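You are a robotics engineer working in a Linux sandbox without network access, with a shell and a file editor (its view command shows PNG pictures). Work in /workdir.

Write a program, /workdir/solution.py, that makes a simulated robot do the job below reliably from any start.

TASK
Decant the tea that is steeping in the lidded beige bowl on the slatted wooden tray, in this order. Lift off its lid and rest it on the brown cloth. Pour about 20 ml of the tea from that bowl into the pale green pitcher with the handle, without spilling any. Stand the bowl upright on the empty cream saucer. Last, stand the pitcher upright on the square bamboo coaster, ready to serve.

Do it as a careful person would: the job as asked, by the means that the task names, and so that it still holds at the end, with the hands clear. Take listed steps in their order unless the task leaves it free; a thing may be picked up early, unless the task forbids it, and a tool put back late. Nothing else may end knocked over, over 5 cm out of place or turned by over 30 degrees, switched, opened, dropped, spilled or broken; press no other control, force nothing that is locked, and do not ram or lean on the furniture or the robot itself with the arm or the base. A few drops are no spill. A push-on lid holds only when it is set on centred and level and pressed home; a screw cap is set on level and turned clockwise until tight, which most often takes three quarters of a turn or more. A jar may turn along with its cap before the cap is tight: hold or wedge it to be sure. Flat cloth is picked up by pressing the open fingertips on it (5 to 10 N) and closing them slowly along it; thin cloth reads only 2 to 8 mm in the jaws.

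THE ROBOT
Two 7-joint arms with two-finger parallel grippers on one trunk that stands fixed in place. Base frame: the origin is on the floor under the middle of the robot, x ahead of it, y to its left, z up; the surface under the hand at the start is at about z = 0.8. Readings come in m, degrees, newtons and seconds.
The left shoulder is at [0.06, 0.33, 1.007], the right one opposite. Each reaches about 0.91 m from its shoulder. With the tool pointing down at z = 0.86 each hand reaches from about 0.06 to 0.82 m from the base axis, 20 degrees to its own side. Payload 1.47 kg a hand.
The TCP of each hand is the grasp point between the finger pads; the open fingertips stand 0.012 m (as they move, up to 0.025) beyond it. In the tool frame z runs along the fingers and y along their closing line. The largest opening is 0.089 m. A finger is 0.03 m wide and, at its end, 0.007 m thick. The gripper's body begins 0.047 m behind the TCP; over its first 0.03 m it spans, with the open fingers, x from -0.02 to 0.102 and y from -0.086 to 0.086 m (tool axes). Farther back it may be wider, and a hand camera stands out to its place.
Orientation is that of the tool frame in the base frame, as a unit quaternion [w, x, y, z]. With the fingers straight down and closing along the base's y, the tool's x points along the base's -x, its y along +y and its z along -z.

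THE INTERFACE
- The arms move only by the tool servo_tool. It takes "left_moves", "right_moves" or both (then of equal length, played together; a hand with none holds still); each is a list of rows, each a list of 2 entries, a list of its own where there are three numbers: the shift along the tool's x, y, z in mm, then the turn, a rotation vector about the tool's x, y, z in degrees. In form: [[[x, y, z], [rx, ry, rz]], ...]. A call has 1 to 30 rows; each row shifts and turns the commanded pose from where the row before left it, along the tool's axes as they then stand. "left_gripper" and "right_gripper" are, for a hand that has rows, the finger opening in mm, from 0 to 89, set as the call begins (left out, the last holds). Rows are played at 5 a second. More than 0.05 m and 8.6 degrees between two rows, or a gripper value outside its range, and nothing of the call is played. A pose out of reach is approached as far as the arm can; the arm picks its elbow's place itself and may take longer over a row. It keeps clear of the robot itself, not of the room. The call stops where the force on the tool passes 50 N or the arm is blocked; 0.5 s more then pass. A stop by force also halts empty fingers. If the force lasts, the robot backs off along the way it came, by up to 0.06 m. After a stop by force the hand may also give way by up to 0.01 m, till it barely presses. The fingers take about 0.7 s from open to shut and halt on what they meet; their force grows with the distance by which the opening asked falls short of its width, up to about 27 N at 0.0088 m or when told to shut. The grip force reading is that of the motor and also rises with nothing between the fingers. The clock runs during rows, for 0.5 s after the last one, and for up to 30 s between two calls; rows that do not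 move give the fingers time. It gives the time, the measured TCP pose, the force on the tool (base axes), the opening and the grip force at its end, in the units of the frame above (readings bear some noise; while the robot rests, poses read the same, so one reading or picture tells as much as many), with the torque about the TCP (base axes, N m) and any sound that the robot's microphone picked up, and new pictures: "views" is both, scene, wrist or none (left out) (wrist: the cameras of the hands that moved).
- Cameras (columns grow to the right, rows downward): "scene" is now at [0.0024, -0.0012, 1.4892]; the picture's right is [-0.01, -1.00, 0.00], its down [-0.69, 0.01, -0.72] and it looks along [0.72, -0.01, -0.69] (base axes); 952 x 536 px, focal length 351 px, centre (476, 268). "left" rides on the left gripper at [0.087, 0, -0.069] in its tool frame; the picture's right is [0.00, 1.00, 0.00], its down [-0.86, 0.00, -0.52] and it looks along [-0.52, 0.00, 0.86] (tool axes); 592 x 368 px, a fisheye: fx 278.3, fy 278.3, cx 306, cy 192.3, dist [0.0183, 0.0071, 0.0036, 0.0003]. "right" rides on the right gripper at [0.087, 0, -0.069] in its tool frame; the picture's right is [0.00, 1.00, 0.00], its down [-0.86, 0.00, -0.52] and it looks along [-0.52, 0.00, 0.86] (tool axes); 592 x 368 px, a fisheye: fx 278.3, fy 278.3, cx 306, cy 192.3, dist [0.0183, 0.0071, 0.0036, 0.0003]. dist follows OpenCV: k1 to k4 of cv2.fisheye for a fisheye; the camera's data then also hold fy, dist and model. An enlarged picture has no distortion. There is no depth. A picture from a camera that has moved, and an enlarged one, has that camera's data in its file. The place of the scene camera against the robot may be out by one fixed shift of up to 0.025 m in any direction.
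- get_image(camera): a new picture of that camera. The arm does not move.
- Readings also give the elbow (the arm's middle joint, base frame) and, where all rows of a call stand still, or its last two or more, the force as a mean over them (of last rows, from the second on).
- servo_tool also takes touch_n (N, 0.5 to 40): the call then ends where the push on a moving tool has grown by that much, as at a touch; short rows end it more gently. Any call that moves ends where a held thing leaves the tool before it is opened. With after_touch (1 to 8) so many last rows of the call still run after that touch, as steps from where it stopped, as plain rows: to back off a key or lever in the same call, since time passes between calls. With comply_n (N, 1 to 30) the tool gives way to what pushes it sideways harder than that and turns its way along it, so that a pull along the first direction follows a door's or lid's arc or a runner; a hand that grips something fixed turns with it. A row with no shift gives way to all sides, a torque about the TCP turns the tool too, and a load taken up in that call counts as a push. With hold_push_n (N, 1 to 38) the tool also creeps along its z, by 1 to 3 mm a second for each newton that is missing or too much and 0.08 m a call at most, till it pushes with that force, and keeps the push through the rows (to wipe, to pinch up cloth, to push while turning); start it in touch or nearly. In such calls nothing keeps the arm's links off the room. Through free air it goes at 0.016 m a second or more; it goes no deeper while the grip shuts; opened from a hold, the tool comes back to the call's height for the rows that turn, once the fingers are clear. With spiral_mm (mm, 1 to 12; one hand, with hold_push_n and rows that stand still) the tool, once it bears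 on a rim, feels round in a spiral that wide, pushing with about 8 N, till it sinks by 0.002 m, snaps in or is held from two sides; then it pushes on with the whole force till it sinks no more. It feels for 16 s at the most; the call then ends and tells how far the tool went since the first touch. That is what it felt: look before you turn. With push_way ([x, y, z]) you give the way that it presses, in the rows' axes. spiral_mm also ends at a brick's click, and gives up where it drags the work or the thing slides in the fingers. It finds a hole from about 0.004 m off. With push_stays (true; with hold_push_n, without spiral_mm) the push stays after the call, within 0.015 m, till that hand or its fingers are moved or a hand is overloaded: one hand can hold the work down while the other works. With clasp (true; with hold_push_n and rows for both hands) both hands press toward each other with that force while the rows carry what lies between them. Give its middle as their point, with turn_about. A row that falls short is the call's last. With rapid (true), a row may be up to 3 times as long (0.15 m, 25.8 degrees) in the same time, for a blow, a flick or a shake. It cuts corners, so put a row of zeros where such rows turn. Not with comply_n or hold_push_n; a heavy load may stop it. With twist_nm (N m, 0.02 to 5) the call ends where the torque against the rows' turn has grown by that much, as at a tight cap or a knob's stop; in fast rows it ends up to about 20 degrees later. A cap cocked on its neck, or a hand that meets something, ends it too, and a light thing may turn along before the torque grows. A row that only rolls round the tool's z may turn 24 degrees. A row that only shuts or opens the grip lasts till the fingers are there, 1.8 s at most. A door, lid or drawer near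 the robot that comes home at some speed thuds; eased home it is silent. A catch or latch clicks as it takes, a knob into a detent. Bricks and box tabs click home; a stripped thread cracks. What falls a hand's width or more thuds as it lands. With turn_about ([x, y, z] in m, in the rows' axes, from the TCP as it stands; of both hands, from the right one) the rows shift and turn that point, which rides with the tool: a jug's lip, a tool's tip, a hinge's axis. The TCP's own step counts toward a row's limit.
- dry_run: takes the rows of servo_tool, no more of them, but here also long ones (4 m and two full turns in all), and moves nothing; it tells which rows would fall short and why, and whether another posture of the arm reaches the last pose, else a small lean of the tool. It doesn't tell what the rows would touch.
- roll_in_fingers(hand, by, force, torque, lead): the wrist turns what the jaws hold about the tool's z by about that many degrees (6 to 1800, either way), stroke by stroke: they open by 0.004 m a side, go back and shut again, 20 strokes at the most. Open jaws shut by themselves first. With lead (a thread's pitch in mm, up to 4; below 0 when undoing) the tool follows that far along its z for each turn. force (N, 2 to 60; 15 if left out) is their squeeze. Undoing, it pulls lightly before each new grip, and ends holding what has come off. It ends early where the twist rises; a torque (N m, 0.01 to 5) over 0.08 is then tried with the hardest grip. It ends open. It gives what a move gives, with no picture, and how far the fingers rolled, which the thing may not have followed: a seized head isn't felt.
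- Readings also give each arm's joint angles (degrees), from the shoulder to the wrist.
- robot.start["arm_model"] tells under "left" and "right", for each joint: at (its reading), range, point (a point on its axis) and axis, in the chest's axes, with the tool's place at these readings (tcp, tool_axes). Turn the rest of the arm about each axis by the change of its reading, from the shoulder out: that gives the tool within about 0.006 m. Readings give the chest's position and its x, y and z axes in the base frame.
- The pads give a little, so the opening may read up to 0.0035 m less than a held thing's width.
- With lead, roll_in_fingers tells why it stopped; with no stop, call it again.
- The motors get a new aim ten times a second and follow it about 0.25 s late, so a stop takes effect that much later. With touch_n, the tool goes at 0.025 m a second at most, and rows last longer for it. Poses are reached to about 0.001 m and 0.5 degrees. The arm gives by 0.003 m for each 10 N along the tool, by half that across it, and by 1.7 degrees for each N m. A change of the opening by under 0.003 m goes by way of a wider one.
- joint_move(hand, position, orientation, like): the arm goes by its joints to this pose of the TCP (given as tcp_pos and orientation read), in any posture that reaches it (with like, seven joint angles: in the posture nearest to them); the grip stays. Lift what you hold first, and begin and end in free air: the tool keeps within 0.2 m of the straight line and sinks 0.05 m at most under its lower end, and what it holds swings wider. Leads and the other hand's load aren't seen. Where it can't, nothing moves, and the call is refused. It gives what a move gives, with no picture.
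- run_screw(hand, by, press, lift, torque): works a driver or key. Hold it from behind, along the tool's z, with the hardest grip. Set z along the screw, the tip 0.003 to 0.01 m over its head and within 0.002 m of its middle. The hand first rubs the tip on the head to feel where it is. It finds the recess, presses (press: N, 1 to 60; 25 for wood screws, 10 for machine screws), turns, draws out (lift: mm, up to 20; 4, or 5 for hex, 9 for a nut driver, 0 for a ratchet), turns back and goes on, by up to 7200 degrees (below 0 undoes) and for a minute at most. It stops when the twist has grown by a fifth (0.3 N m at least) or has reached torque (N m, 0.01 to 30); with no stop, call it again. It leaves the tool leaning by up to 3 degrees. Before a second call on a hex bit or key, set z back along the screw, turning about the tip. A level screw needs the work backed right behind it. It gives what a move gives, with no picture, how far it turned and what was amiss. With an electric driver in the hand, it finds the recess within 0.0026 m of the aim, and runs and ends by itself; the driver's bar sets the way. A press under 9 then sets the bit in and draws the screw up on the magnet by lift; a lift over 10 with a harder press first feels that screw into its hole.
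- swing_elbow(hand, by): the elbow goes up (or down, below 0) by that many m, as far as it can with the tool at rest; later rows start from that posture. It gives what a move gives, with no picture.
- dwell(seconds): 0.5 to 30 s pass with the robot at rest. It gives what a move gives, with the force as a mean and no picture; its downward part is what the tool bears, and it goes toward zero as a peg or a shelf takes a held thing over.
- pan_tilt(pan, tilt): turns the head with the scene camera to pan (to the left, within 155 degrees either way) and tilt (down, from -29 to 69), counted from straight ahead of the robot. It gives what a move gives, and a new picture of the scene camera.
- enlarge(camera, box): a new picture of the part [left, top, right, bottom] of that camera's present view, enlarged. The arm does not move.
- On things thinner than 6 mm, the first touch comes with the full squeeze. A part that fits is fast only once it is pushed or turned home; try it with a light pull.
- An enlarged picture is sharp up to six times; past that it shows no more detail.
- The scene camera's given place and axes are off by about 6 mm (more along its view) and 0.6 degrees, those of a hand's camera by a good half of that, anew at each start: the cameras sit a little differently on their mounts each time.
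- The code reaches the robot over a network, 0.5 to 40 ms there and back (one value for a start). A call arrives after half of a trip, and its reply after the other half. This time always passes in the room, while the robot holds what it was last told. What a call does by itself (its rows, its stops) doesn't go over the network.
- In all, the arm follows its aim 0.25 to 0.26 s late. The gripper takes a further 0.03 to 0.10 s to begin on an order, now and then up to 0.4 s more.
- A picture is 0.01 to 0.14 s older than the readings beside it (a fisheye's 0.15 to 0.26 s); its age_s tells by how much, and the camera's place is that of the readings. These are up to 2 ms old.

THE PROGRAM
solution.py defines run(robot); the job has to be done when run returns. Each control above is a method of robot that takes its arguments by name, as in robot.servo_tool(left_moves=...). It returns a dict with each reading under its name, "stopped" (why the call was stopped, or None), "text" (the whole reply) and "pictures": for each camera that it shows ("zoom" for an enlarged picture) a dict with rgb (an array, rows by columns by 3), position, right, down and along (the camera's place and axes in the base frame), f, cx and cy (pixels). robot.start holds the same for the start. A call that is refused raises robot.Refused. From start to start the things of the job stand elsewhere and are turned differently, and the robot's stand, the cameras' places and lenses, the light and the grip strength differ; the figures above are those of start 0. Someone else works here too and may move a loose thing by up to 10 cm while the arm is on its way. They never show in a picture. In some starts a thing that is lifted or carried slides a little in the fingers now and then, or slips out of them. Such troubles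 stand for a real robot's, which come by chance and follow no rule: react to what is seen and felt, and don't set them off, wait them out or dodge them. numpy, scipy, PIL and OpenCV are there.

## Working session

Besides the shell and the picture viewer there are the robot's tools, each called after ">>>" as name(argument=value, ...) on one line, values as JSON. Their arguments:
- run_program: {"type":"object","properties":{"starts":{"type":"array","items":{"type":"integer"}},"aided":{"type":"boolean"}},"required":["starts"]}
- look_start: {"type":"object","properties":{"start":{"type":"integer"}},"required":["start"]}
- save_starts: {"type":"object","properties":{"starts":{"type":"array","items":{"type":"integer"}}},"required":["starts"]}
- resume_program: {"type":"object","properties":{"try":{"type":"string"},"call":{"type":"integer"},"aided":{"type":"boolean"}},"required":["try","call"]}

Start 0 reads:
clock: 0.0
left_tcp_pos: [0.3853, 0.0705, 1.1235]
left_orientation: [0.0, 0.0, 1.0, 0.0]
left_force: [-0.6, 0.6, -0.1]
left_ft_torque: [0.01, 0.02, 0.02]
left_width: 0.0888
left_gripper_force: 0.0
left_joint angles: [35.7, -11.1, 2.5, 103.1, 0.5, 88.0, -141.9]
left_elbow: [0.0568, 0.3339, 1.3044]
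right_tcp_pos: [0.3343, -0.2038, 1.1668]
right_orientation: [0.0, 0.0, 1.0, 0.0]
right_force: [-0.1, 0.2, 0.9]
right_ft_torque: [0.01, -0.01, 0.01]
right_width: 0.0889
right_gripper_force: 0.0
right_joint angles: [69.0, -35.9, -26.5, 111.0, -15.5, 101.5, -136.2]
right_elbow: [0.035, -0.4612, 1.2703]
chest position: [0.0, -0.0001, 1.0068]
chest axes: [[1.0, -0.0002, 0.0], [0.0002, 1.0, 0.0], [0.0, 0.0, 1.0]]
head pan, tilt: [-0.7, 43.9]
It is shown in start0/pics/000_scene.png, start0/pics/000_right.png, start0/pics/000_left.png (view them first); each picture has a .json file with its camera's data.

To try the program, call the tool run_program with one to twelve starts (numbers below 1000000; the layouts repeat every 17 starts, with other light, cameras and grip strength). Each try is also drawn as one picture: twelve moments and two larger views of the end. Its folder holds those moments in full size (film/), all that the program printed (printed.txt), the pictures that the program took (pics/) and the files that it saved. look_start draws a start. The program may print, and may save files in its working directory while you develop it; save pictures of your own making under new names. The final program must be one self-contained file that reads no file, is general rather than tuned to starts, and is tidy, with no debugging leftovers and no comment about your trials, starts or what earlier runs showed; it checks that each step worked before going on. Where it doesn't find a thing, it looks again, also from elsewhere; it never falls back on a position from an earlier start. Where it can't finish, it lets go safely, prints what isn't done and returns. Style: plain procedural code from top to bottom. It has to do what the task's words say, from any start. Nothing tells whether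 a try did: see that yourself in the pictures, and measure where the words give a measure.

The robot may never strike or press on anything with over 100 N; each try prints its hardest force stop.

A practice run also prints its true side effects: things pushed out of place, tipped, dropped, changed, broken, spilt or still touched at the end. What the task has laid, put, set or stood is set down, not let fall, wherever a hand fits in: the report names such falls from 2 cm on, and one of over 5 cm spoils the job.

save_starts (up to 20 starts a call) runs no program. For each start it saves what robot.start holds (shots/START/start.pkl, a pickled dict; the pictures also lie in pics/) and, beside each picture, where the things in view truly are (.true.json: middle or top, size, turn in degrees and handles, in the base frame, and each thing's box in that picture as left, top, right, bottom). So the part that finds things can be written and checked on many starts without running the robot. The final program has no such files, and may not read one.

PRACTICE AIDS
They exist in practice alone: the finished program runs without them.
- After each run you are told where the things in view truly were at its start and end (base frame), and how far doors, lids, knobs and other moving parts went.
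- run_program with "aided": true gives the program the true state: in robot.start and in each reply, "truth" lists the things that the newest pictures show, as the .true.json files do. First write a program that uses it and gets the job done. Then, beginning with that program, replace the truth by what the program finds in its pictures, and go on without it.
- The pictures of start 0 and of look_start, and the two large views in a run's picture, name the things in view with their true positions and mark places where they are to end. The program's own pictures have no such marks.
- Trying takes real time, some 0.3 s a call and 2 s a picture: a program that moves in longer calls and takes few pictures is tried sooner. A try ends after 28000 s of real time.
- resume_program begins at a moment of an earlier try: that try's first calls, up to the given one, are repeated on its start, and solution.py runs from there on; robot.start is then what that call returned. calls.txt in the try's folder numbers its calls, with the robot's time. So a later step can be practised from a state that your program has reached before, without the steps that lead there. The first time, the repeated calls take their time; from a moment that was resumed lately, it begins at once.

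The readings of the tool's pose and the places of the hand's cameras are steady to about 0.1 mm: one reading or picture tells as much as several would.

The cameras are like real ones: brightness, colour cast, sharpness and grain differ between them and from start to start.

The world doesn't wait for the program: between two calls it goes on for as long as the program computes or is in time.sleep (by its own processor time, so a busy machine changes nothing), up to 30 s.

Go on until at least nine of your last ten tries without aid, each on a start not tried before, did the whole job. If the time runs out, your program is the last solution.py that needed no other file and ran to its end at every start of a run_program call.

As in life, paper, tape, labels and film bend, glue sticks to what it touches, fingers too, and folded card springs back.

```bash
cd /workdir; ls -laR . | head -50; cat start0/pics/*.json; nproc; free -g; python3 -c "import cv2, numpy, scipy; print(cv2.__version__, numpy.__version__, scipy.__version__)"; pip list 2>/dev/null
```

```text
.:
total 16
drwxr-xr-x  4 agent agent 4096 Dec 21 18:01 .
drwxr-xr-x 22 root  root  4096 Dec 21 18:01 ..
drwxr-xr-x  2 agent agent 4096 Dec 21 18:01 pics
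drwxr-xr-x  3 agent agent 4096 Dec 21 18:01 start0

./pics:
total 8
drwxr-xr-x 2 agent agent 4096 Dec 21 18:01 .
drwxr-xr-x 4 agent agent 4096 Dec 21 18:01 ..

./start0:
total 12
drwxr-xr-x 3 agent agent 4096 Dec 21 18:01 .
drwxr-xr-x 4 agent agent 4096 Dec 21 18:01 ..
drwxr-xr-x 2 agent agent 4096 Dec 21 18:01 pics

./start0/pics:
total 1220
drwxr-xr-x 2 agent agent   4096 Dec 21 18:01 .
drwxr-xr-x 3 agent agent   4096 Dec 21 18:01 ..
-rw-r--r-- 1 agent agent    270 Jan  1  1970 000_left.json
-rw-r--r-- 1 agent agent 321349 Jan  1  1970 000_left.png
-rw-r--r-- 1 agent agent    273 Jan  1  1970 000_right.json
-rw-r--r-- 1 agent agent 291832 Jan  1  1970 000_right.png
-rw-r--r-- 1 agent agent    199 Jan  1  1970 000_scene.json
-rw-r--r-- 1 agent agent 607871 Jan  1  1970 000_scene.png
{"position": [0.2986, 0.07, 1.1924], "right": [0.0011, 1.0, -0.0005], "down": [0.8557, -0.0006, 0.5176], "along": [0.5176, -0.0011, -0.8557], "f": 278.3, "cx": 306.0, "cy": 192.3, "fy": 278.3, "dist": [0.0183, 0.0071, 0.0036, 0.0003], "model": "fisheye", "age_s": 0.242}{"position": [0.2474, -0.2037, 1.2357], "right": [0.0013, 1.0, -0.0006], "down": [0.8558, -0.0009, 0.5172], "along": [0.5172, -0.0013, -0.8558], "f": 278.3, "cx": 306.0, "cy": 192.3, "fy": 278.3, "dist": [0.0183, 0.0071, 0.0036, 0.0003], "model": "fisheye", "age_s": 0.214}{"position": [0.0024, -0.0012, 1.4892], "right": [-0.012, -0.9999, 0.0], "down": [-0.6936, 0.0083, -0.7203], "along": [0.7203, -0.0086, -0.6936], "f": 351.2, "cx": 476.0, "cy": 268.0, "age_s": 0.036}2
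               total        used        free      shared  buff/cache   available
Mem:               3           0           3           0           0           3
Swap:              0           0           0
4.12.0 2.3.5 1.16.1
```

View /workdir/start0/pics/000_scene.png

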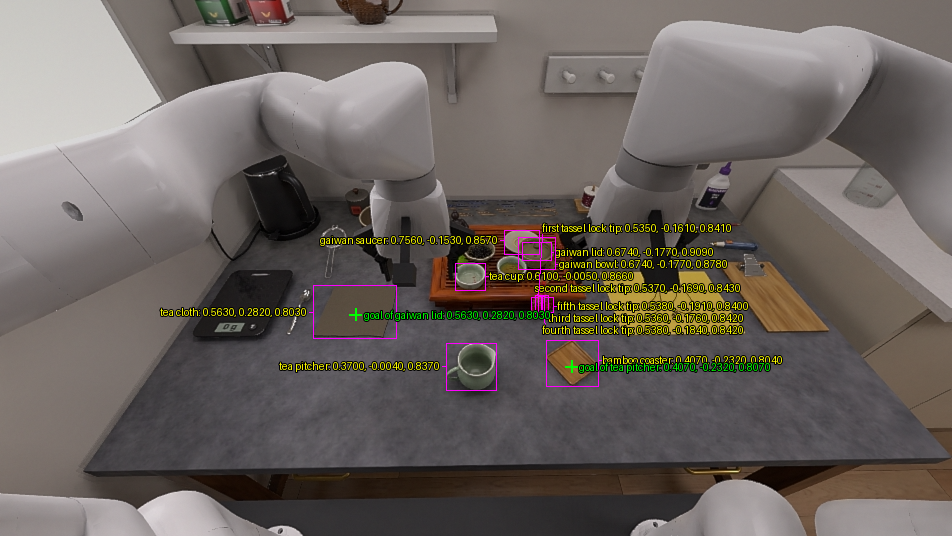

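View /workdir/start0/pics/000_left.png

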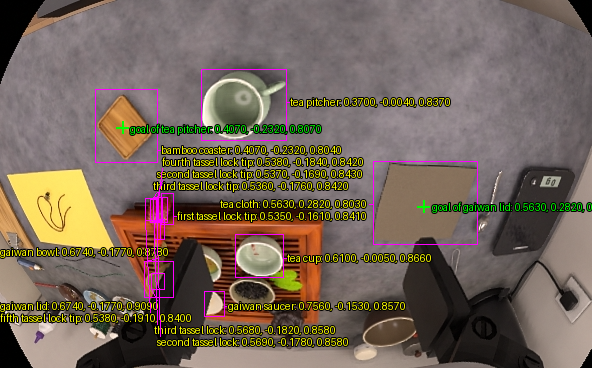

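View /workdir/start0/pics/000_right.png

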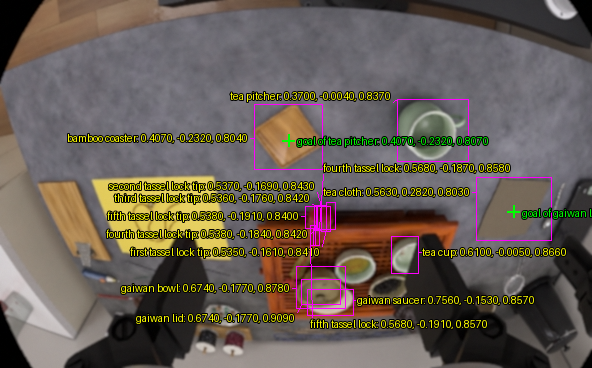

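>>> save_starts(starts=[0,1,2,3,4,5,6,7,8,9,10,11,12,13,14,15,16])

```text
shots/0: start.pkl, pics/000_scene.true.json, pics/000_right.true.json, pics/000_left.true.json
shots/1: start.pkl, pics/000_scene.true.json, pics/000_right.true.json, pics/000_left.true.json
shots/2: start.pkl, pics/000_scene.true.json, pics/000_right.true.json, pics/000_left.true.json
shots/3: start.pkl, pics/000_scene.true.json, pics/000_right.true.json, pics/000_left.true.json
shots/4: start.pkl, pics/000_scene.true.json, pics/000_right.true.json, pics/000_left.true.json
shots/5: start.pkl, pics/000_scene.true.json, pics/000_right.true.json, pics/000_left.true.json
shots/6: start.pkl, pics/000_scene.true.json, pics/000_right.true.json, pics/000_left.true.json
shots/7: start.pkl, pics/000_scene.true.json, pics/000_right.true.json, pics/000_left.true.json
shots/8: start.pkl, pics/000_scene.true.json, pics/000_right.true.json, pics/000_left.true.json
shots/9: start.pkl, pics/000_scene.true.json, pics/000_right.true.json, pics/000_left.true.json
shots/10: start.pkl, pics/000_scene.true.json, pics/000_right.true.json, pics/000_left.true.json
shots/11: start.pkl, pics/000_scene.true.json, pics/000_right.true.json, pics/000_left.true.json
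shots/12: start.pkl, pics/000_scene.true.json, pics/000_right.true.json, pics/000_left.true.json
shots/13: start.pkl, pics/000_scene.true.json, pics/000_right.true.json, pics/000_left.true.json
shots/14: start.pkl, pics/000_scene.true.json, pics/000_right.true.json, pics/000_left.true.json
shots/15: start.pkl, pics/000_scene.true.json, pics/000_right.true.json, pics/000_left.true.json
shots/16: start.pkl, pics/000_scene.true.json, pics/000_right.true.json, pics/000_left.true.json
```

```bash
cd /workdir; ls shots/0 shots/0/pics; cat shots/0/pics/000_scene.true.json; python3 -c "
import pickle
s=pickle.load(open('shots/0/start.pkl','rb'))
for k,v in s.items():
    if k=='pictures':
        for c,p in v.items(): print(c,{a:(b.shape if a=='rgb' else b) for a,b in p.items()})
    else: print(k,repr(v))
"
```

```text
shots/0:
pics
start.pkl

shots/0/pics:
000_left.json
000_left.png
000_left.true.json
000_right.json
000_right.png
000_right.true.json
000_scene.json
000_scene.png
000_scene.true.json
{"time_s": 0.0, "things": [{"name": "gaiwan lid", "centre": [0.674, -0.177, 0.909], "size": [0.074, 0.074, 0.023], "yaw": -90.0, "tilt": 0, "foot_top_z": [0.898, 0.921], "handles": [[0.674, -0.177, 0.917]], "box": [522, 242, 551, 260]}, {"name": "tea cloth", "centre": [0.563, 0.282, 0.803], "corners": [[0.642, 0.363, 0.803], [0.485, 0.371, 0.804], [0.479, 0.204, 0.803], [0.637, 0.196, 0.803]], "top_z": 0.806, "box": [313, 285, 396, 338]}, {"name": "gaiwan bowl", "centre": [0.674, -0.177, 0.878], "size": [0.092, 0.092, 0.057], "yaw": -90.0, "tilt": 0, "foot_top_z": [0.85, 0.906], "box": [518, 237, 555, 269]}, {"name": "tea pitcher", "centre": [0.37, -0.004, 0.837], "size": [0.109, 0.08, 0.074], "yaw": 112.0, "tilt": 0, "foot_top_z": [0.8, 0.874], "box": [446, 343, 496, 390]}, {"name":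 "gaiwan saucer", "centre": [0.756, -0.153, 0.857], "size": [0.103, 0.103, 0.014], "yaw": -90.0, "tilt": 0, "foot_top_z": [0.85, 0.864], "box": [504, 230, 539, 254]}, {"name": "bamboo coaster", "centre": [0.407, -0.232, 0.804], "size": [0.085, 0.085, 0.008], "yaw": 33.0, "tilt": 0, "foot_top_z": [0.8, 0.808], "box": [546, 340, 598, 386]}, {"name": "tea cup", "centre": [0.61, -0.005, 0.866], "size": [0.076, 0.076, 0.033], "yaw": -90.0, "tilt": 0, "foot_top_z": [0.85, 0.883], "box": [455, 263, 485, 290]}, {"name": "third tassel lock tip", "centre": [0.536, -0.176, 0.842], "moves": "turns", "axis": [-0.26, -0.97, 0.0], "pivot": [0.555, -0.179, 0.857], "now": 0.1, "shut_open": [-80.0, 80.0], "box": [538, 296, 544, 313]}, {"name": "second tassel lock tip", "centre": [0.537, -0.169, 0.843], "moves": "turns", "axis": [-0.36, -0.93, 0.0], "pivot": [0.556, -0.173, 0.858], "now": 0.1, "shut_open": [-80.0, 80.0], "box": [535, 295, 541, 313]}, {"name": "fourth tassel lock tip", "centre": [0.538, -0.184, 0.842], "moves": "turns", "axis": [-0.14, -0.99, 0.0], "pivot": [0.555, -0.185, 0.857], "now": 0.0, "shut_open": [-80.0, 80.0], "box": [542, 295, 548, 312]}, {"name": "fifth tassel lock tip", "centre": [0.538, -0.191, 0.84], "moves": "turns", "axis": [-0.01, -1.0, 0.0], "pivot": [0.554, -0.192, 0.855], "now": 0.0, "shut_open": [-80.0, 80.0], "box": [544, 297, 553, 312]}, {"name": "first tassel lock tip", "centre": [0.535, -0.161, 0.841], "moves": "turns", "axis": [-0.45, -0.89, 0.0], "pivot": [0.555, -0.166, 0.856], "now": 1.1, "shut_open": [-80.0, 80.0], "box": [531, 297, 538, 316]}, {"name": "fourth tassel lock", "centre": [0.568, -0.187, 0.858], "moves": "turns", "axis": [-0.14, -0.99, 0.0], "pivot": [0.588, -0.19, 0.859], "now": -0.1, "shut_open": [-80.0, 80.0]}, {"name": "third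 tassel lock", "centre": [0.568, -0.182, 0.858], "moves": "turns", "axis": [-0.26, -0.97, 0.0], "pivot": [0.589, -0.188, 0.859], "now": -0.1, "shut_open": [-80.0, 80.0]}, {"name": "fifth tassel lock", "centre": [0.568, -0.191, 0.857], "moves": "turns", "axis": [-0.01, -1.0, 0.0], "pivot": [0.588, -0.192, 0.859], "now": -0.1, "shut_open": [-80.0, 80.0]}, {"name": "second tassel lock", "centre": [0.569, -0.178, 0.858], "moves": "turns", "axis": [-0.36, -0.93, 0.0], "pivot": [0.59, -0.186, 0.86], "now": -0.1, "shut_open": [-80.0, 80.0]}]}stopped None
text 'clock: 0.0\nleft_tcp_pos: [0.3853, 0.0705, 1.1235]\nleft_orientation: [0.0, 0.0, 1.0, 0.0]\nleft_force: [-0.6, 0.6, -0.1]\nleft_ft_torque: [0.01, 0.02, 0.02]\nleft_width: 0.0888\nleft_gripper_force: 0.0\nleft_joint angles: [35.7, -11.1, 2.5, 103.1, 0.5, 88.0, -141.9]\nleft_elbow: [0.0568, 0.3339, 1.3044]\nright_tcp_pos: [0.3343, -0.2038, 1.1668]\nright_orientation: [0.0, 0.0, 1.0, 0.0]\nright_force: [-0.1, 0.2, 0.9]\nright_ft_torque: [0.01, -0.01, 0.01]\nright_width: 0.0889\nright_gripper_force: 0.0\nright_joint angles: [69.0, -35.9, -26.5, 111.0, -15.5, 101.5, -136.2]\nright_elbow: [0.035, -0.4612, 1.2703]\nchest position: [0.0, -0.0001, 1.0068]\nchest axes: [[1.0, -0.0002, 0.0], [0.0002, 1.0, 0.0], [0.0, 0.0, 1.0]]\nhead pan, tilt: [-0.7, 43.9]'
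clock 0.0
left_tcp_pos [0.3853, 0.0705, 1.1235]
left_orientation [0.0, 0.0, 1.0, 0.0]
left_force [-0.6, 0.6, -0.1]
left_ft_torque [0.01, 0.02, 0.02]
left_width 0.0888
left_gripper_force 0.0
left_joint angles [35.7, -11.1, 2.5, 103.1, 0.5, 88.0, -141.9]
left_elbow [0.0568, 0.3339, 1.3044]
right_tcp_pos [0.3343, -0.2038, 1.1668]
right_orientation [0.0, 0.0, 1.0, 0.0]
right_force [-0.1, 0.2, 0.9]
right_ft_torque [0.01, -0.01, 0.01]
right_width 0.0889
right_gripper_force 0.0
right_joint angles [69.0, -35.9, -26.5, 111.0, -15.5, 101.5, -136.2]
right_elbow [0.035, -0.4612, 1.2703]
chest position [0.0, -0.0001, 1.0068]
chest axes [[1.0, -0.0002, 0.0], [0.0002, 1.0, 0.0], [0.0, 0.0, 1.0]]
head pan, tilt [-0.7, 43.9]
scene {'position': array([ 2.4000e-03, -1.2000e-03,  1.4892e+00]), 'right': array([-0.012 , -0.9999,  0.    ]), 'down': array([-0.6936,  0.0083, -0.7203]), 'along': array([ 0.7203, -0.0086, -0.6936]), 'f': 351.2, 'cx': 476.0, 'cy': 268.0, 'age_s': 0.036, 'rgb': (536, 952, 3)}
right {'position': array([ 0.2474, -0.2037,  1.2357]), 'right': array([ 1.3e-03,  1.0e+00, -6.0e-04]), 'down': array([ 0.8558, -0.0009,  0.5172]), 'along': array([ 0.5172, -0.0013, -0.8558]), 'f': 278.3, 'cx': 306.0, 'cy': 192.3, 'fy': 278.3, 'dist': array([0.0183, 0.0071, 0.0036, 0.0003]), 'model': 'fisheye', 'age_s': 0.214, 'rgb': (368, 592, 3)}
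left {'position': array([0.2986, 0.07  , 1.1924]), 'right': array([ 1.1e-03,  1.0e+00, -5.0e-04]), 'down': array([ 8.557e-01, -6.000e-04,  5.176e-01]), 'along': array([ 0.5176, -0.0011, -0.8557]), 'f': 278.3, 'cx': 306.0, 'cy': 192.3, 'fy': 278.3, 'dist': array([0.0183, 0.0071, 0.0036, 0.0003]), 'model': 'fisheye', 'age_s': 0.242, 'rgb': (368, 592, 3)}
arm_model {'left': {'at': [35.72, -11.13, 2.49, 103.11, 0.48, 88.01, -141.86], 'range': [[-175.0, 175.0], [-116.0, 118.0], [-175.0, 175.0], [-3.0, 181.0], [-175.0, 175.0], [-95.0, 178.0], [-175.0, 175.0]], 'point': [[0.06, 0.33, 0.0], [0.06, 0.33, 0.0], [0.0141, 0.363, 0.2875], [0.0545, 0.3311, 0.2976], [0.3254, 0.1175, 0.3632], [0.3254, 0.1175, 0.3632], [0.3852, 0.0706, 0.2662]], 'axis': [[0.0, 0.0, -1.0], [0.5838, 0.8119, 0.0], [0.1568, -0.1127, -0.9812], [0.6179, 0.7862, 0.0084], [-0.786, 0.6173, 0.0347], [0.6177, 0.7864, 0.0], [-0.0001, 0.0, 1.0]], 'slides': [False, False, False, False, False, False, False], 'tcp': [0.3852, 0.0706, 0.1164], 'tool_axes': [[-1.0, 0.0001, -0.0001], [0.0001, 1.0, 0.0], [0.0001, 0.0, -1.0]]}, 'right': {'at': [68.97, -35.92, -26.49, 110.99, -15.49, 101.54, -136.18], 'range': [[-175.0, 175.0], [-116.0, 118.0], [-175.0, 175.0], [-3.0, 181.0], [-175.0, 175.0], [-95.0, 178.0], [-175.0, 175.0]], 'point': [[0.06, -0.33, 0.0], [0.06, -0.33, 0.0], [-0.0017, -0.4904, 0.2373], [0.0338, -0.4633, 0.2649], [0.2795, -0.2563, 0.4066], [0.2795, -0.2563, 0.4066], [0.3344, -0.2037, 0.3096]], 'axis': [[0.0, 0.0, 1.0], [-0.9334, 0.3588, 0.0], [-0.2105, -0.5476, 0.8099], [-0.7057, 0.6584, 0.2617], [0.707, 0.6783, 0.2002], [-0.6923, 0.7216, 0.0001], [0.0, 0.0001, -1.0]], 'slides': [False, False, False, False, False, False, False], 'tcp': [0.3344, -0.2036, 0.1598], 'tool_axes': [[-1.0, 0.0001, 0.0], [0.0001, 1.0,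 0.0001], [0.0, 0.0001, -1.0]]}}
```

```bash
cd /workdir; mkdir -p dev; cat > dev/table.py <<'E'
import json,pickle,glob,sys
for s in sorted(int(p.split('/')[1]) for p in glob.glob('shots/*')):
    T={}
    for c in ['scene','left','right']:
        for t in json.load(open(f'shots/{s}/pics/000_{c}.true.json'))['things']:
            T[t['name']]=t
    st=pickle.load(open(f'shots/{s}/start.pkl','rb'))
    print('---',s,st['left_tcp_pos'],st['right_tcp_pos'],st['head pan, tilt'],st['chest position'],st['chest axes'][0], st['pictures']['scene']['f'])
    for n,t in T.items():
        if 'tassel' in n and n!='third tassel lock tip': continue
        print('   ',n,t['centre'],t.get('size'),t.get('yaw'),t.get('foot_top_z'),t.get('handles',''))
E
python3 dev/table.py
python3 -c "
from PIL import Image
for k in range(0,17,6):
    ims=[Image.open(f'shots/{s}/pics/000_scene.png') for s in range(k,min(17,k+6))]
    W=Image.new('RGB',(952*2,536*3))
    for i,m in enumerate(ims): W.paste(m,(i%2*952,i//2*536))
    W.save(f'dev/sheet{k}.png')
"
```

```text
--- 0 [0.3853, 0.0705, 1.1235] [0.3343, -0.2038, 1.1668] [-0.7, 43.9] [0.0, -0.0001, 1.0068] [1.0, -0.0002, 0.0] 351.2
    gaiwan lid [0.674, -0.177, 0.909] [0.074, 0.074, 0.023] -90.0 [0.898, 0.921] [[0.674, -0.177, 0.917]]
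    tea cloth [0.563, 0.282, 0.803] None None None 
    gaiwan bowl [0.674, -0.177, 0.878] [0.092, 0.092, 0.057] -90.0 [0.85, 0.906] 
    tea pitcher [0.37, -0.004, 0.837] [0.109, 0.08, 0.074] 112.0 [0.8, 0.874] 
    gaiwan saucer [0.756, -0.153, 0.857] [0.103, 0.103, 0.014] -90.0 [0.85, 0.864] 
    bamboo coaster [0.407, -0.232, 0.804] [0.085, 0.085, 0.008] 33.0 [0.8, 0.808] 
    tea cup [0.61, -0.005, 0.866] [0.076, 0.076, 0.033] -90.0 [0.85, 0.883] 
    third tassel lock tip [0.536, -0.176, 0.842] None None None 
--- 1 [0.3759, 0.1099, 1.1138] [0.355, -0.1652, 1.1869] [2.8, 55.7] [-0.0001, 0.0, 1.0071] [1.0, -0.0002, 0.0] 370.6
    gaiwan lid [0.674, -0.177, 0.909] [0.074, 0.074, 0.023] -90.0 [0.898, 0.921] [[0.674, -0.177, 0.917]]
    tea cloth [0.563, 0.282, 0.803] None None None 
    gaiwan bowl [0.674, -0.177, 0.878] [0.092, 0.092, 0.057] -90.0 [0.85, 0.906] 
    tea pitcher [0.406, 0.113, 0.837] [0.109, 0.08, 0.074] 78.0 [0.8, 0.874] 
    gaiwan saucer [0.768, -0.155, 0.857] [0.103, 0.103, 0.014] -11.0 [0.85, 0.864] 
    bamboo coaster [0.235, -0.218, 0.804] [0.085, 0.085, 0.008] 5.0 [0.8, 0.808] 
    tea cup [0.61, -0.005, 0.866] [0.076, 0.076, 0.033] -90.0 [0.85, 0.883] 
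    third tassel lock tip [0.536, -0.176, 0.842] None None None 
--- 2 [0.3629, 0.1473, 1.1563] [0.3452, -0.1845, 1.111] [18.7, 57.2] [0.0001, -0.0001, 1.0071] [1.0, -0.0002, 0.0] 405.0
    gaiwan lid [0.674, -0.177, 0.909] [0.074, 0.074, 0.023] -90.0 [0.898, 0.921] [[0.674, -0.177, 0.917]]
    tea cloth [0.563, 0.282, 0.803] None None None 
    gaiwan bowl [0.674, -0.177, 0.878] [0.092, 0.092, 0.057] -90.0 [0.85, 0.906] 
    tea pitcher [0.258, 0.004, 0.837] [0.109, 0.08, 0.074] 138.0 [0.8, 0.874] 
    gaiwan saucer [0.756, -0.153, 0.857] [0.103, 0.103, 0.014] -90.0 [0.85, 0.864] 
    bamboo coaster [0.442, -0.126, 0.804] [0.085, 0.085, 0.008] 131.0 [0.8, 0.808] 
    third tassel lock tip [0.536, -0.176, 0.842] None None None 
--- 3 [0.3798, 0.0951, 1.1818] [0.3358, -0.2014, 1.1967] [-9.0, 47.8] [0.0, 0.0001, 1.007] [1.0, -0.0002, 0.0] 409.5
    gaiwan lid [0.674, -0.177, 0.909] [0.074, 0.074, 0.023] -90.0 [0.898, 0.921] [[0.674, -0.177, 0.917]]
    tea cloth [0.563, 0.282, 0.803] None None None 
    gaiwan bowl [0.674, -0.177, 0.878] [0.092, 0.092, 0.057] -90.0 [0.85, 0.906] 
    tea pitcher [0.404, 0.03, 0.837] [0.109, 0.08, 0.074] -91.0 [0.8, 0.874] 
    gaiwan saucer [0.756, -0.153, 0.857] [0.103, 0.103, 0.014] -90.0 [0.85, 0.864] 
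    bamboo coaster [0.469, -0.311, 0.804] [0.085, 0.085, 0.008] -2.0 [0.8, 0.808] 
    tea cup [0.61, -0.005, 0.866] [0.076, 0.076, 0.033] -90.0 [0.85, 0.883] 
    third tassel lock tip [0.536, -0.176, 0.842] None None None 
--- 4 [0.3747, 0.1138, 1.1878] [0.3288, -0.6268, 1.1792] [-11.0, 57.0] [0.0001, 0.0001, 1.007] [1.0, -0.0002, 0.0] 403.5
    gaiwan lid [0.674, -0.227, 0.909] [0.074, 0.074, 0.023] -90.0 [0.898, 0.921] [[0.674, -0.227, 0.917]]
    tea cloth [0.563, 0.232, 0.803] None None None 
    gaiwan bowl [0.674, -0.227, 0.878] [0.092, 0.092, 0.057] -90.0 [0.85, 0.906] 
    tea pitcher [0.291, 0.133, 0.837] [0.109, 0.08, 0.074] -107.0 [0.8, 0.874] 
    gaiwan saucer [0.756, -0.203, 0.857] [0.103, 0.103, 0.014] -90.0 [0.85, 0.864] 
    bamboo coaster [0.426, -0.178, 0.804] [0.085, 0.085, 0.008] 30.0 [0.8, 0.808] 
    tea cup [0.61, -0.055, 0.866] [0.076, 0.076, 0.033] -90.0 [0.85, 0.883] 
--- 5 [0.3852, 0.0712, 1.1204] [0.3438, -0.3097, 1.1117] [5.6, 47.9] [0.0002, 0.0, 1.007] [1.0, -0.0002, 0.0] 381.3
    gaiwan lid [0.674, -0.177, 0.909] [0.074, 0.074, 0.023] -90.0 [0.898, 0.921] [[0.674, -0.177, 0.917]]
    tea cloth [0.563, 0.282, 0.803] None None None 
    gaiwan bowl [0.674, -0.177, 0.878] [0.092, 0.092, 0.057] -90.0 [0.85, 0.906] 
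    tea pitcher [0.458, -0.267, 0.837] [0.109, 0.08, 0.074] 177.0 [0.8, 0.874] 
    gaiwan saucer [0.756, -0.153, 0.857] [0.103, 0.103, 0.014] -90.0 [0.85, 0.864] 
    bamboo coaster [0.273, -0.329, 0.804] [0.085, 0.085, 0.008] -156.0 [0.8, 0.808] 
    tea cup [0.61, -0.005, 0.866] [0.076, 0.076, 0.033] -90.0 [0.85, 0.883] 
    third tassel lock tip [0.536, -0.176, 0.842] None None None 
--- 6 [0.3659, 0.1399, 1.1729] [0.3694, -0.1303, 1.1252] [14.2, 60.1] [0.0, -0.0, 1.0071] [1.0, 0.0, 0.0] 411.1
    gaiwan lid [0.675, -0.076, 0.909] [0.074, 0.074, 0.023] -90.0 [0.898, 0.921] [[0.674, -0.076, 0.917]]
    tea cloth [0.563, 0.382, 0.803] None None None 
    gaiwan bowl [0.674, -0.076, 0.878] [0.092, 0.092, 0.057] -90.0 [0.85, 0.906] 
    tea pitcher [0.267, -0.052, 0.837] [0.109, 0.08, 0.074] -176.0 [0.8, 0.874] 
    gaiwan saucer [0.78, -0.053, 0.857] [0.103, 0.103, 0.014] -6.0 [0.85, 0.864] 
    bamboo coaster [0.272, -0.198, 0.804] [0.085, 0.085, 0.008] -57.0 [0.8, 0.808] 
    third tassel lock tip [0.536, -0.076, 0.842] None None None 
--- 7 [0.3729, 0.1197, 1.2135] [0.3391, -0.6173, 1.1561] [22.3, 64.7] [-0.0001, -0.0001, 1.0069] [1.0, -0.0002, 0.0] 323.4
    gaiwan lid [0.674, -0.177, 0.909] [0.074, 0.074, 0.023] -90.0 [0.898, 0.921] [[0.674, -0.177, 0.917]]
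    tea cloth [0.563, 0.282, 0.803] None None None 
    gaiwan bowl [0.674, -0.177, 0.878] [0.092, 0.092, 0.057] -90.0 [0.85, 0.906] 
    tea pitcher [0.298, 0.06, 0.837] [0.109, 0.08, 0.074] -86.0 [0.8, 0.874] 
    gaiwan saucer [0.756, -0.153, 0.857] [0.103, 0.103, 0.014] -90.0 [0.85, 0.864] 
    bamboo coaster [0.341, -0.099, 0.804] [0.085, 0.085, 0.008] -152.0 [0.8, 0.808] 
    tea cup [0.61, -0.005, 0.866] [0.076, 0.076, 0.033] -90.0 [0.85, 0.883] 
    yellow paper sheet [0.585, -0.52, 0.8] None None None 
    burgundy satin cord [0.592, -0.528, 0.802] None None None 
--- 8 [0.3762, 0.1088, 1.1893] [0.4041, -0.2774, 1.1088] [-3.9, 55.3] [-0.0, -0.0, 1.0069] [1.0, -0.0002, 0.0] 378.1
    gaiwan lid [0.724, -0.227, 0.909] [0.074, 0.074, 0.023] -90.0 [0.898, 0.921] [[0.724, -0.227, 0.917]]
    tea cloth [0.613, 0.232, 0.803] None None None 
    gaiwan bowl [0.724, -0.227, 0.878] [0.092, 0.092, 0.057] -90.0 [0.85, 0.906] 
    tea pitcher [0.34, -0.031, 0.837] [0.109, 0.08, 0.074] 138.0 [0.8, 0.874] 
    gaiwan saucer [0.806, -0.203, 0.857] [0.103, 0.103, 0.014] -90.0 [0.85, 0.864] 
    bamboo coaster [0.438, -0.292, 0.804] [0.085, 0.085, 0.008] 92.0 [0.8, 0.808] 
    third tassel lock tip [0.586, -0.226, 0.842] None None None 
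--- 9 [0.3203, -0.0022, 1.214] [0.294, -0.2588, 1.1723] [-21.4, 46.5] [-0.0002, -0.0001, 1.0069] [1.0, -0.0002, 0.0] 417.6
    gaiwan lid [0.724, -0.227, 0.909] [0.074, 0.074, 0.023] -90.0 [0.898, 0.921] [[0.724, -0.227, 0.917]]
    tea cloth [0.613, 0.232, 0.803] None None None 
    gaiwan bowl [0.724, -0.227, 0.878] [0.092, 0.092, 0.057] -90.0 [0.85, 0.906] 
    tea pitcher [0.423, -0.274, 0.837] [0.109, 0.08, 0.074] 88.0 [0.8, 0.874] 
    gaiwan saucer [0.806, -0.203, 0.857] [0.103, 0.103, 0.014] -90.0 [0.85, 0.864] 
    bamboo coaster [0.421, -0.574, 0.804] [0.085, 0.085, 0.008] -131.0 [0.8, 0.808] 
    third tassel lock tip [0.586, -0.226, 0.842] None None None 
--- 10 [0.3789, 0.099, 1.2117] [0.3413, -0.192, 1.1885] [-2.4, 46.7] [0.0001, 0.0001, 1.007] [1.0, -0.0002, 0.0] 323.9
    gaiwan lid [0.674, -0.227, 0.909] [0.074, 0.074, 0.023] -90.0 [0.898, 0.921] [[0.674, -0.227, 0.917]]
    tea cloth [0.563, 0.232, 0.803] None None None 
    gaiwan bowl [0.674, -0.227, 0.878] [0.092, 0.092, 0.057] -90.0 [0.85, 0.906] 
    tea pitcher [0.392, 0.028, 0.837] [0.109, 0.08, 0.074] -98.0 [0.8, 0.874] 
    gaiwan saucer [0.756, -0.203, 0.857] [0.103, 0.103, 0.014] -90.0 [0.85, 0.864] 
    bamboo coaster [0.472, -0.278, 0.804] [0.085, 0.085, 0.008] 43.0 [0.8, 0.808] 
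    third tassel lock tip [0.536, -0.226, 0.842] None None None 
    first charm coin [0.613, -0.245, 0.852] None None None 
--- 11 [0.3817, 0.0872, 1.2115] [0.3492, -0.1776, 1.1137] [2.6, 56.5] [0.0001, -0.0002, 1.0071] [1.0, -0.0002, 0.0] 404.4
    gaiwan lid [0.674, -0.177, 0.909] [0.074, 0.074, 0.023] -90.0 [0.898, 0.921] [[0.674, -0.177, 0.917]]
    tea cloth [0.563, 0.282, 0.803] None None None 
    gaiwan bowl [0.674, -0.177, 0.878] [0.092, 0.092, 0.057] -90.0 [0.85, 0.906] 
    tea pitcher [0.444, -0.098, 0.837] [0.109, 0.08, 0.074] 175.0 [0.8, 0.874] 
    gaiwan saucer [0.756, -0.153, 0.857] [0.103, 0.103, 0.014] -90.0 [0.85, 0.864] 
    bamboo coaster [0.326, -0.238, 0.804] [0.085, 0.085, 0.008] 73.0 [0.8, 0.808] 
    third tassel lock tip [0.536, -0.176, 0.842] None None None 
--- 12 [0.3781, 0.1017, 1.1921] [0.3215, -0.6333, 1.1367] [-10.3, 54.8] [0.0, 0.0, 1.0069] [1.0, -0.0002, 0.0] 387.7
    gaiwan lid [0.674, -0.227, 0.909] [0.074, 0.074, 0.023] -90.0 [0.898, 0.921] [[0.674, -0.227, 0.917]]
    tea cloth [0.563, 0.232, 0.803] None None None 
    gaiwan bowl [0.674, -0.227, 0.878] [0.092, 0.092, 0.057] -90.0 [0.85, 0.906] 
    tea pitcher [0.315, 0.162, 0.837] [0.109, 0.08, 0.074] -42.0 [0.8, 0.874] 
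    gaiwan saucer [0.756, -0.203, 0.857] [0.103, 0.103, 0.014] -90.0 [0.85, 0.864] 
    bamboo coaster [0.441, -0.324, 0.804] [0.085, 0.085, 0.008] 161.0 [0.8, 0.808] 
    tea cup [0.61, -0.055, 0.866] [0.076, 0.076, 0.033] -90.0 [0.85, 0.883] 
    yellow paper sheet [0.585, -0.57, 0.8] None None None 
    burgundy satin cord [0.592, -0.578, 0.802] None None None 
--- 13 [0.3787, 0.0995, 1.1608] [0.3265, -0.216, 1.1551] [-3.6, 44.9] [-0.0003, 0.0001, 1.0069] [1.0, -0.0002, 0.0] 333.4
    gaiwan lid [0.674, -0.127, 0.909] [0.074, 0.074, 0.023] -90.0 [0.898, 0.921] [[0.674, -0.127, 0.917]]
    tea cloth [0.563, 0.332, 0.803] None None None 
    gaiwan bowl [0.674, -0.127, 0.878] [0.092, 0.092, 0.057] -90.0 [0.85, 0.906] 
    tea pitcher [0.332, -0.075, 0.837] [0.109, 0.08, 0.074] 67.0 [0.8, 0.874] 
    gaiwan saucer [0.756, -0.103, 0.857] [0.103, 0.103, 0.014] -90.0 [0.85, 0.864] 
    bamboo coaster [0.295, -0.279, 0.804] [0.085, 0.085, 0.008] 92.0 [0.8, 0.808] 
    tea cup [0.61, 0.045, 0.866] [0.076, 0.076, 0.033] -90.0 [0.85, 0.883] 
    third tassel lock tip [0.536, -0.126, 0.842] None None None 
--- 14 [0.385, 0.0729, 1.2004] [0.3751, -0.2709, 1.1183] [13.0, 58.6] [0.0, 0.0, 1.007] [1.0, -0.0002, 0.0] 398.5
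    gaiwan lid [0.674, -0.227, 0.909] [0.074, 0.074, 0.023] -90.0 [0.898, 0.921] [[0.674, -0.227, 0.917]]
    tea cloth [0.563, 0.232, 0.803] None None None 
    gaiwan bowl [0.674, -0.227, 0.878] [0.092, 0.092, 0.057] -90.0 [0.85, 0.906] 
    tea pitcher [0.379, -0.041, 0.837] [0.109, 0.08, 0.074] -88.0 [0.8, 0.874] 
    gaiwan saucer [0.756, -0.203, 0.857] [0.103, 0.103, 0.014] -90.0 [0.85, 0.864] 
    bamboo coaster [0.337, -0.251, 0.804] [0.085, 0.085, 0.008] -55.0 [0.8, 0.808] 
    third tassel lock tip [0.536, -0.226, 0.842] None None None 
--- 15 [0.3783, 0.1013, 1.1534] [0.3353, -0.6207, 1.1653] [6.1, 48.4] [-0.0002, -0.0001, 1.0072] [1.0, -0.0002, 0.0] 337.7
    gaiwan lid [0.674, -0.177, 0.909] [0.074, 0.074, 0.023] -90.0 [0.898, 0.921] [[0.674, -0.177, 0.917]]
    tea cloth [0.563, 0.282, 0.803] None None None 
    gaiwan bowl [0.674, -0.177, 0.878] [0.092, 0.092, 0.057] -90.0 [0.85, 0.906] 
    tea pitcher [0.375, 0.056, 0.837] [0.109, 0.08, 0.074] 8.0 [0.8, 0.874] 
    gaiwan saucer [0.756, -0.153, 0.857] [0.103, 0.103, 0.014] -90.0 [0.85, 0.864] 
    bamboo coaster [0.272, -0.112, 0.804] [0.085, 0.085, 0.008] -155.0 [0.8, 0.808] 
    tea cup [0.635, -0.112, 0.866] [0.075, 0.075, 0.033] -90.0 [0.85, 0.883] 
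    filigree pendant [0.542, -0.526, 0.801] [0.017, 0.017, 0.001] -52.0 [0.8, 0.802] 
    green leaf [0.681, 0.027, 0.851] [0.052, 0.03, 0.002] -90.0 [0.85, 0.852] 
    third tassel lock tip [0.536, -0.176, 0.842] None None None 
--- 16 [0.3376, 0.1985, 1.1946] [0.3621, -0.5927, 1.1811] [3.6, 56.3] [-0.0001, -0.0002, 1.007] [1.0, -0.0002, 0.0] 414.0
    gaiwan lid [0.674, -0.177, 0.909] [0.074, 0.074, 0.023] -90.0 [0.898, 0.921] [[0.674, -0.177, 0.917]]
    tea cloth [0.563, 0.282, 0.803] None None None 
    gaiwan bowl [0.674, -0.177, 0.878] [0.092, 0.092, 0.057] -90.0 [0.85, 0.906] 
    tea pitcher [0.356, 0.202, 0.837] [0.109, 0.08, 0.074] -109.0 [0.8, 0.874] 
    gaiwan saucer [0.756, -0.153, 0.857] [0.103, 0.103, 0.014] -90.0 [0.85, 0.864] 
    bamboo coaster [0.298, -0.08, 0.804] [0.085, 0.085, 0.008] 23.0 [0.8, 0.808] 
    yellow paper sheet [0.585, -0.52, 0.8] None None None 
    burgundy satin cord [0.592, -0.528, 0.802] None None None 
```

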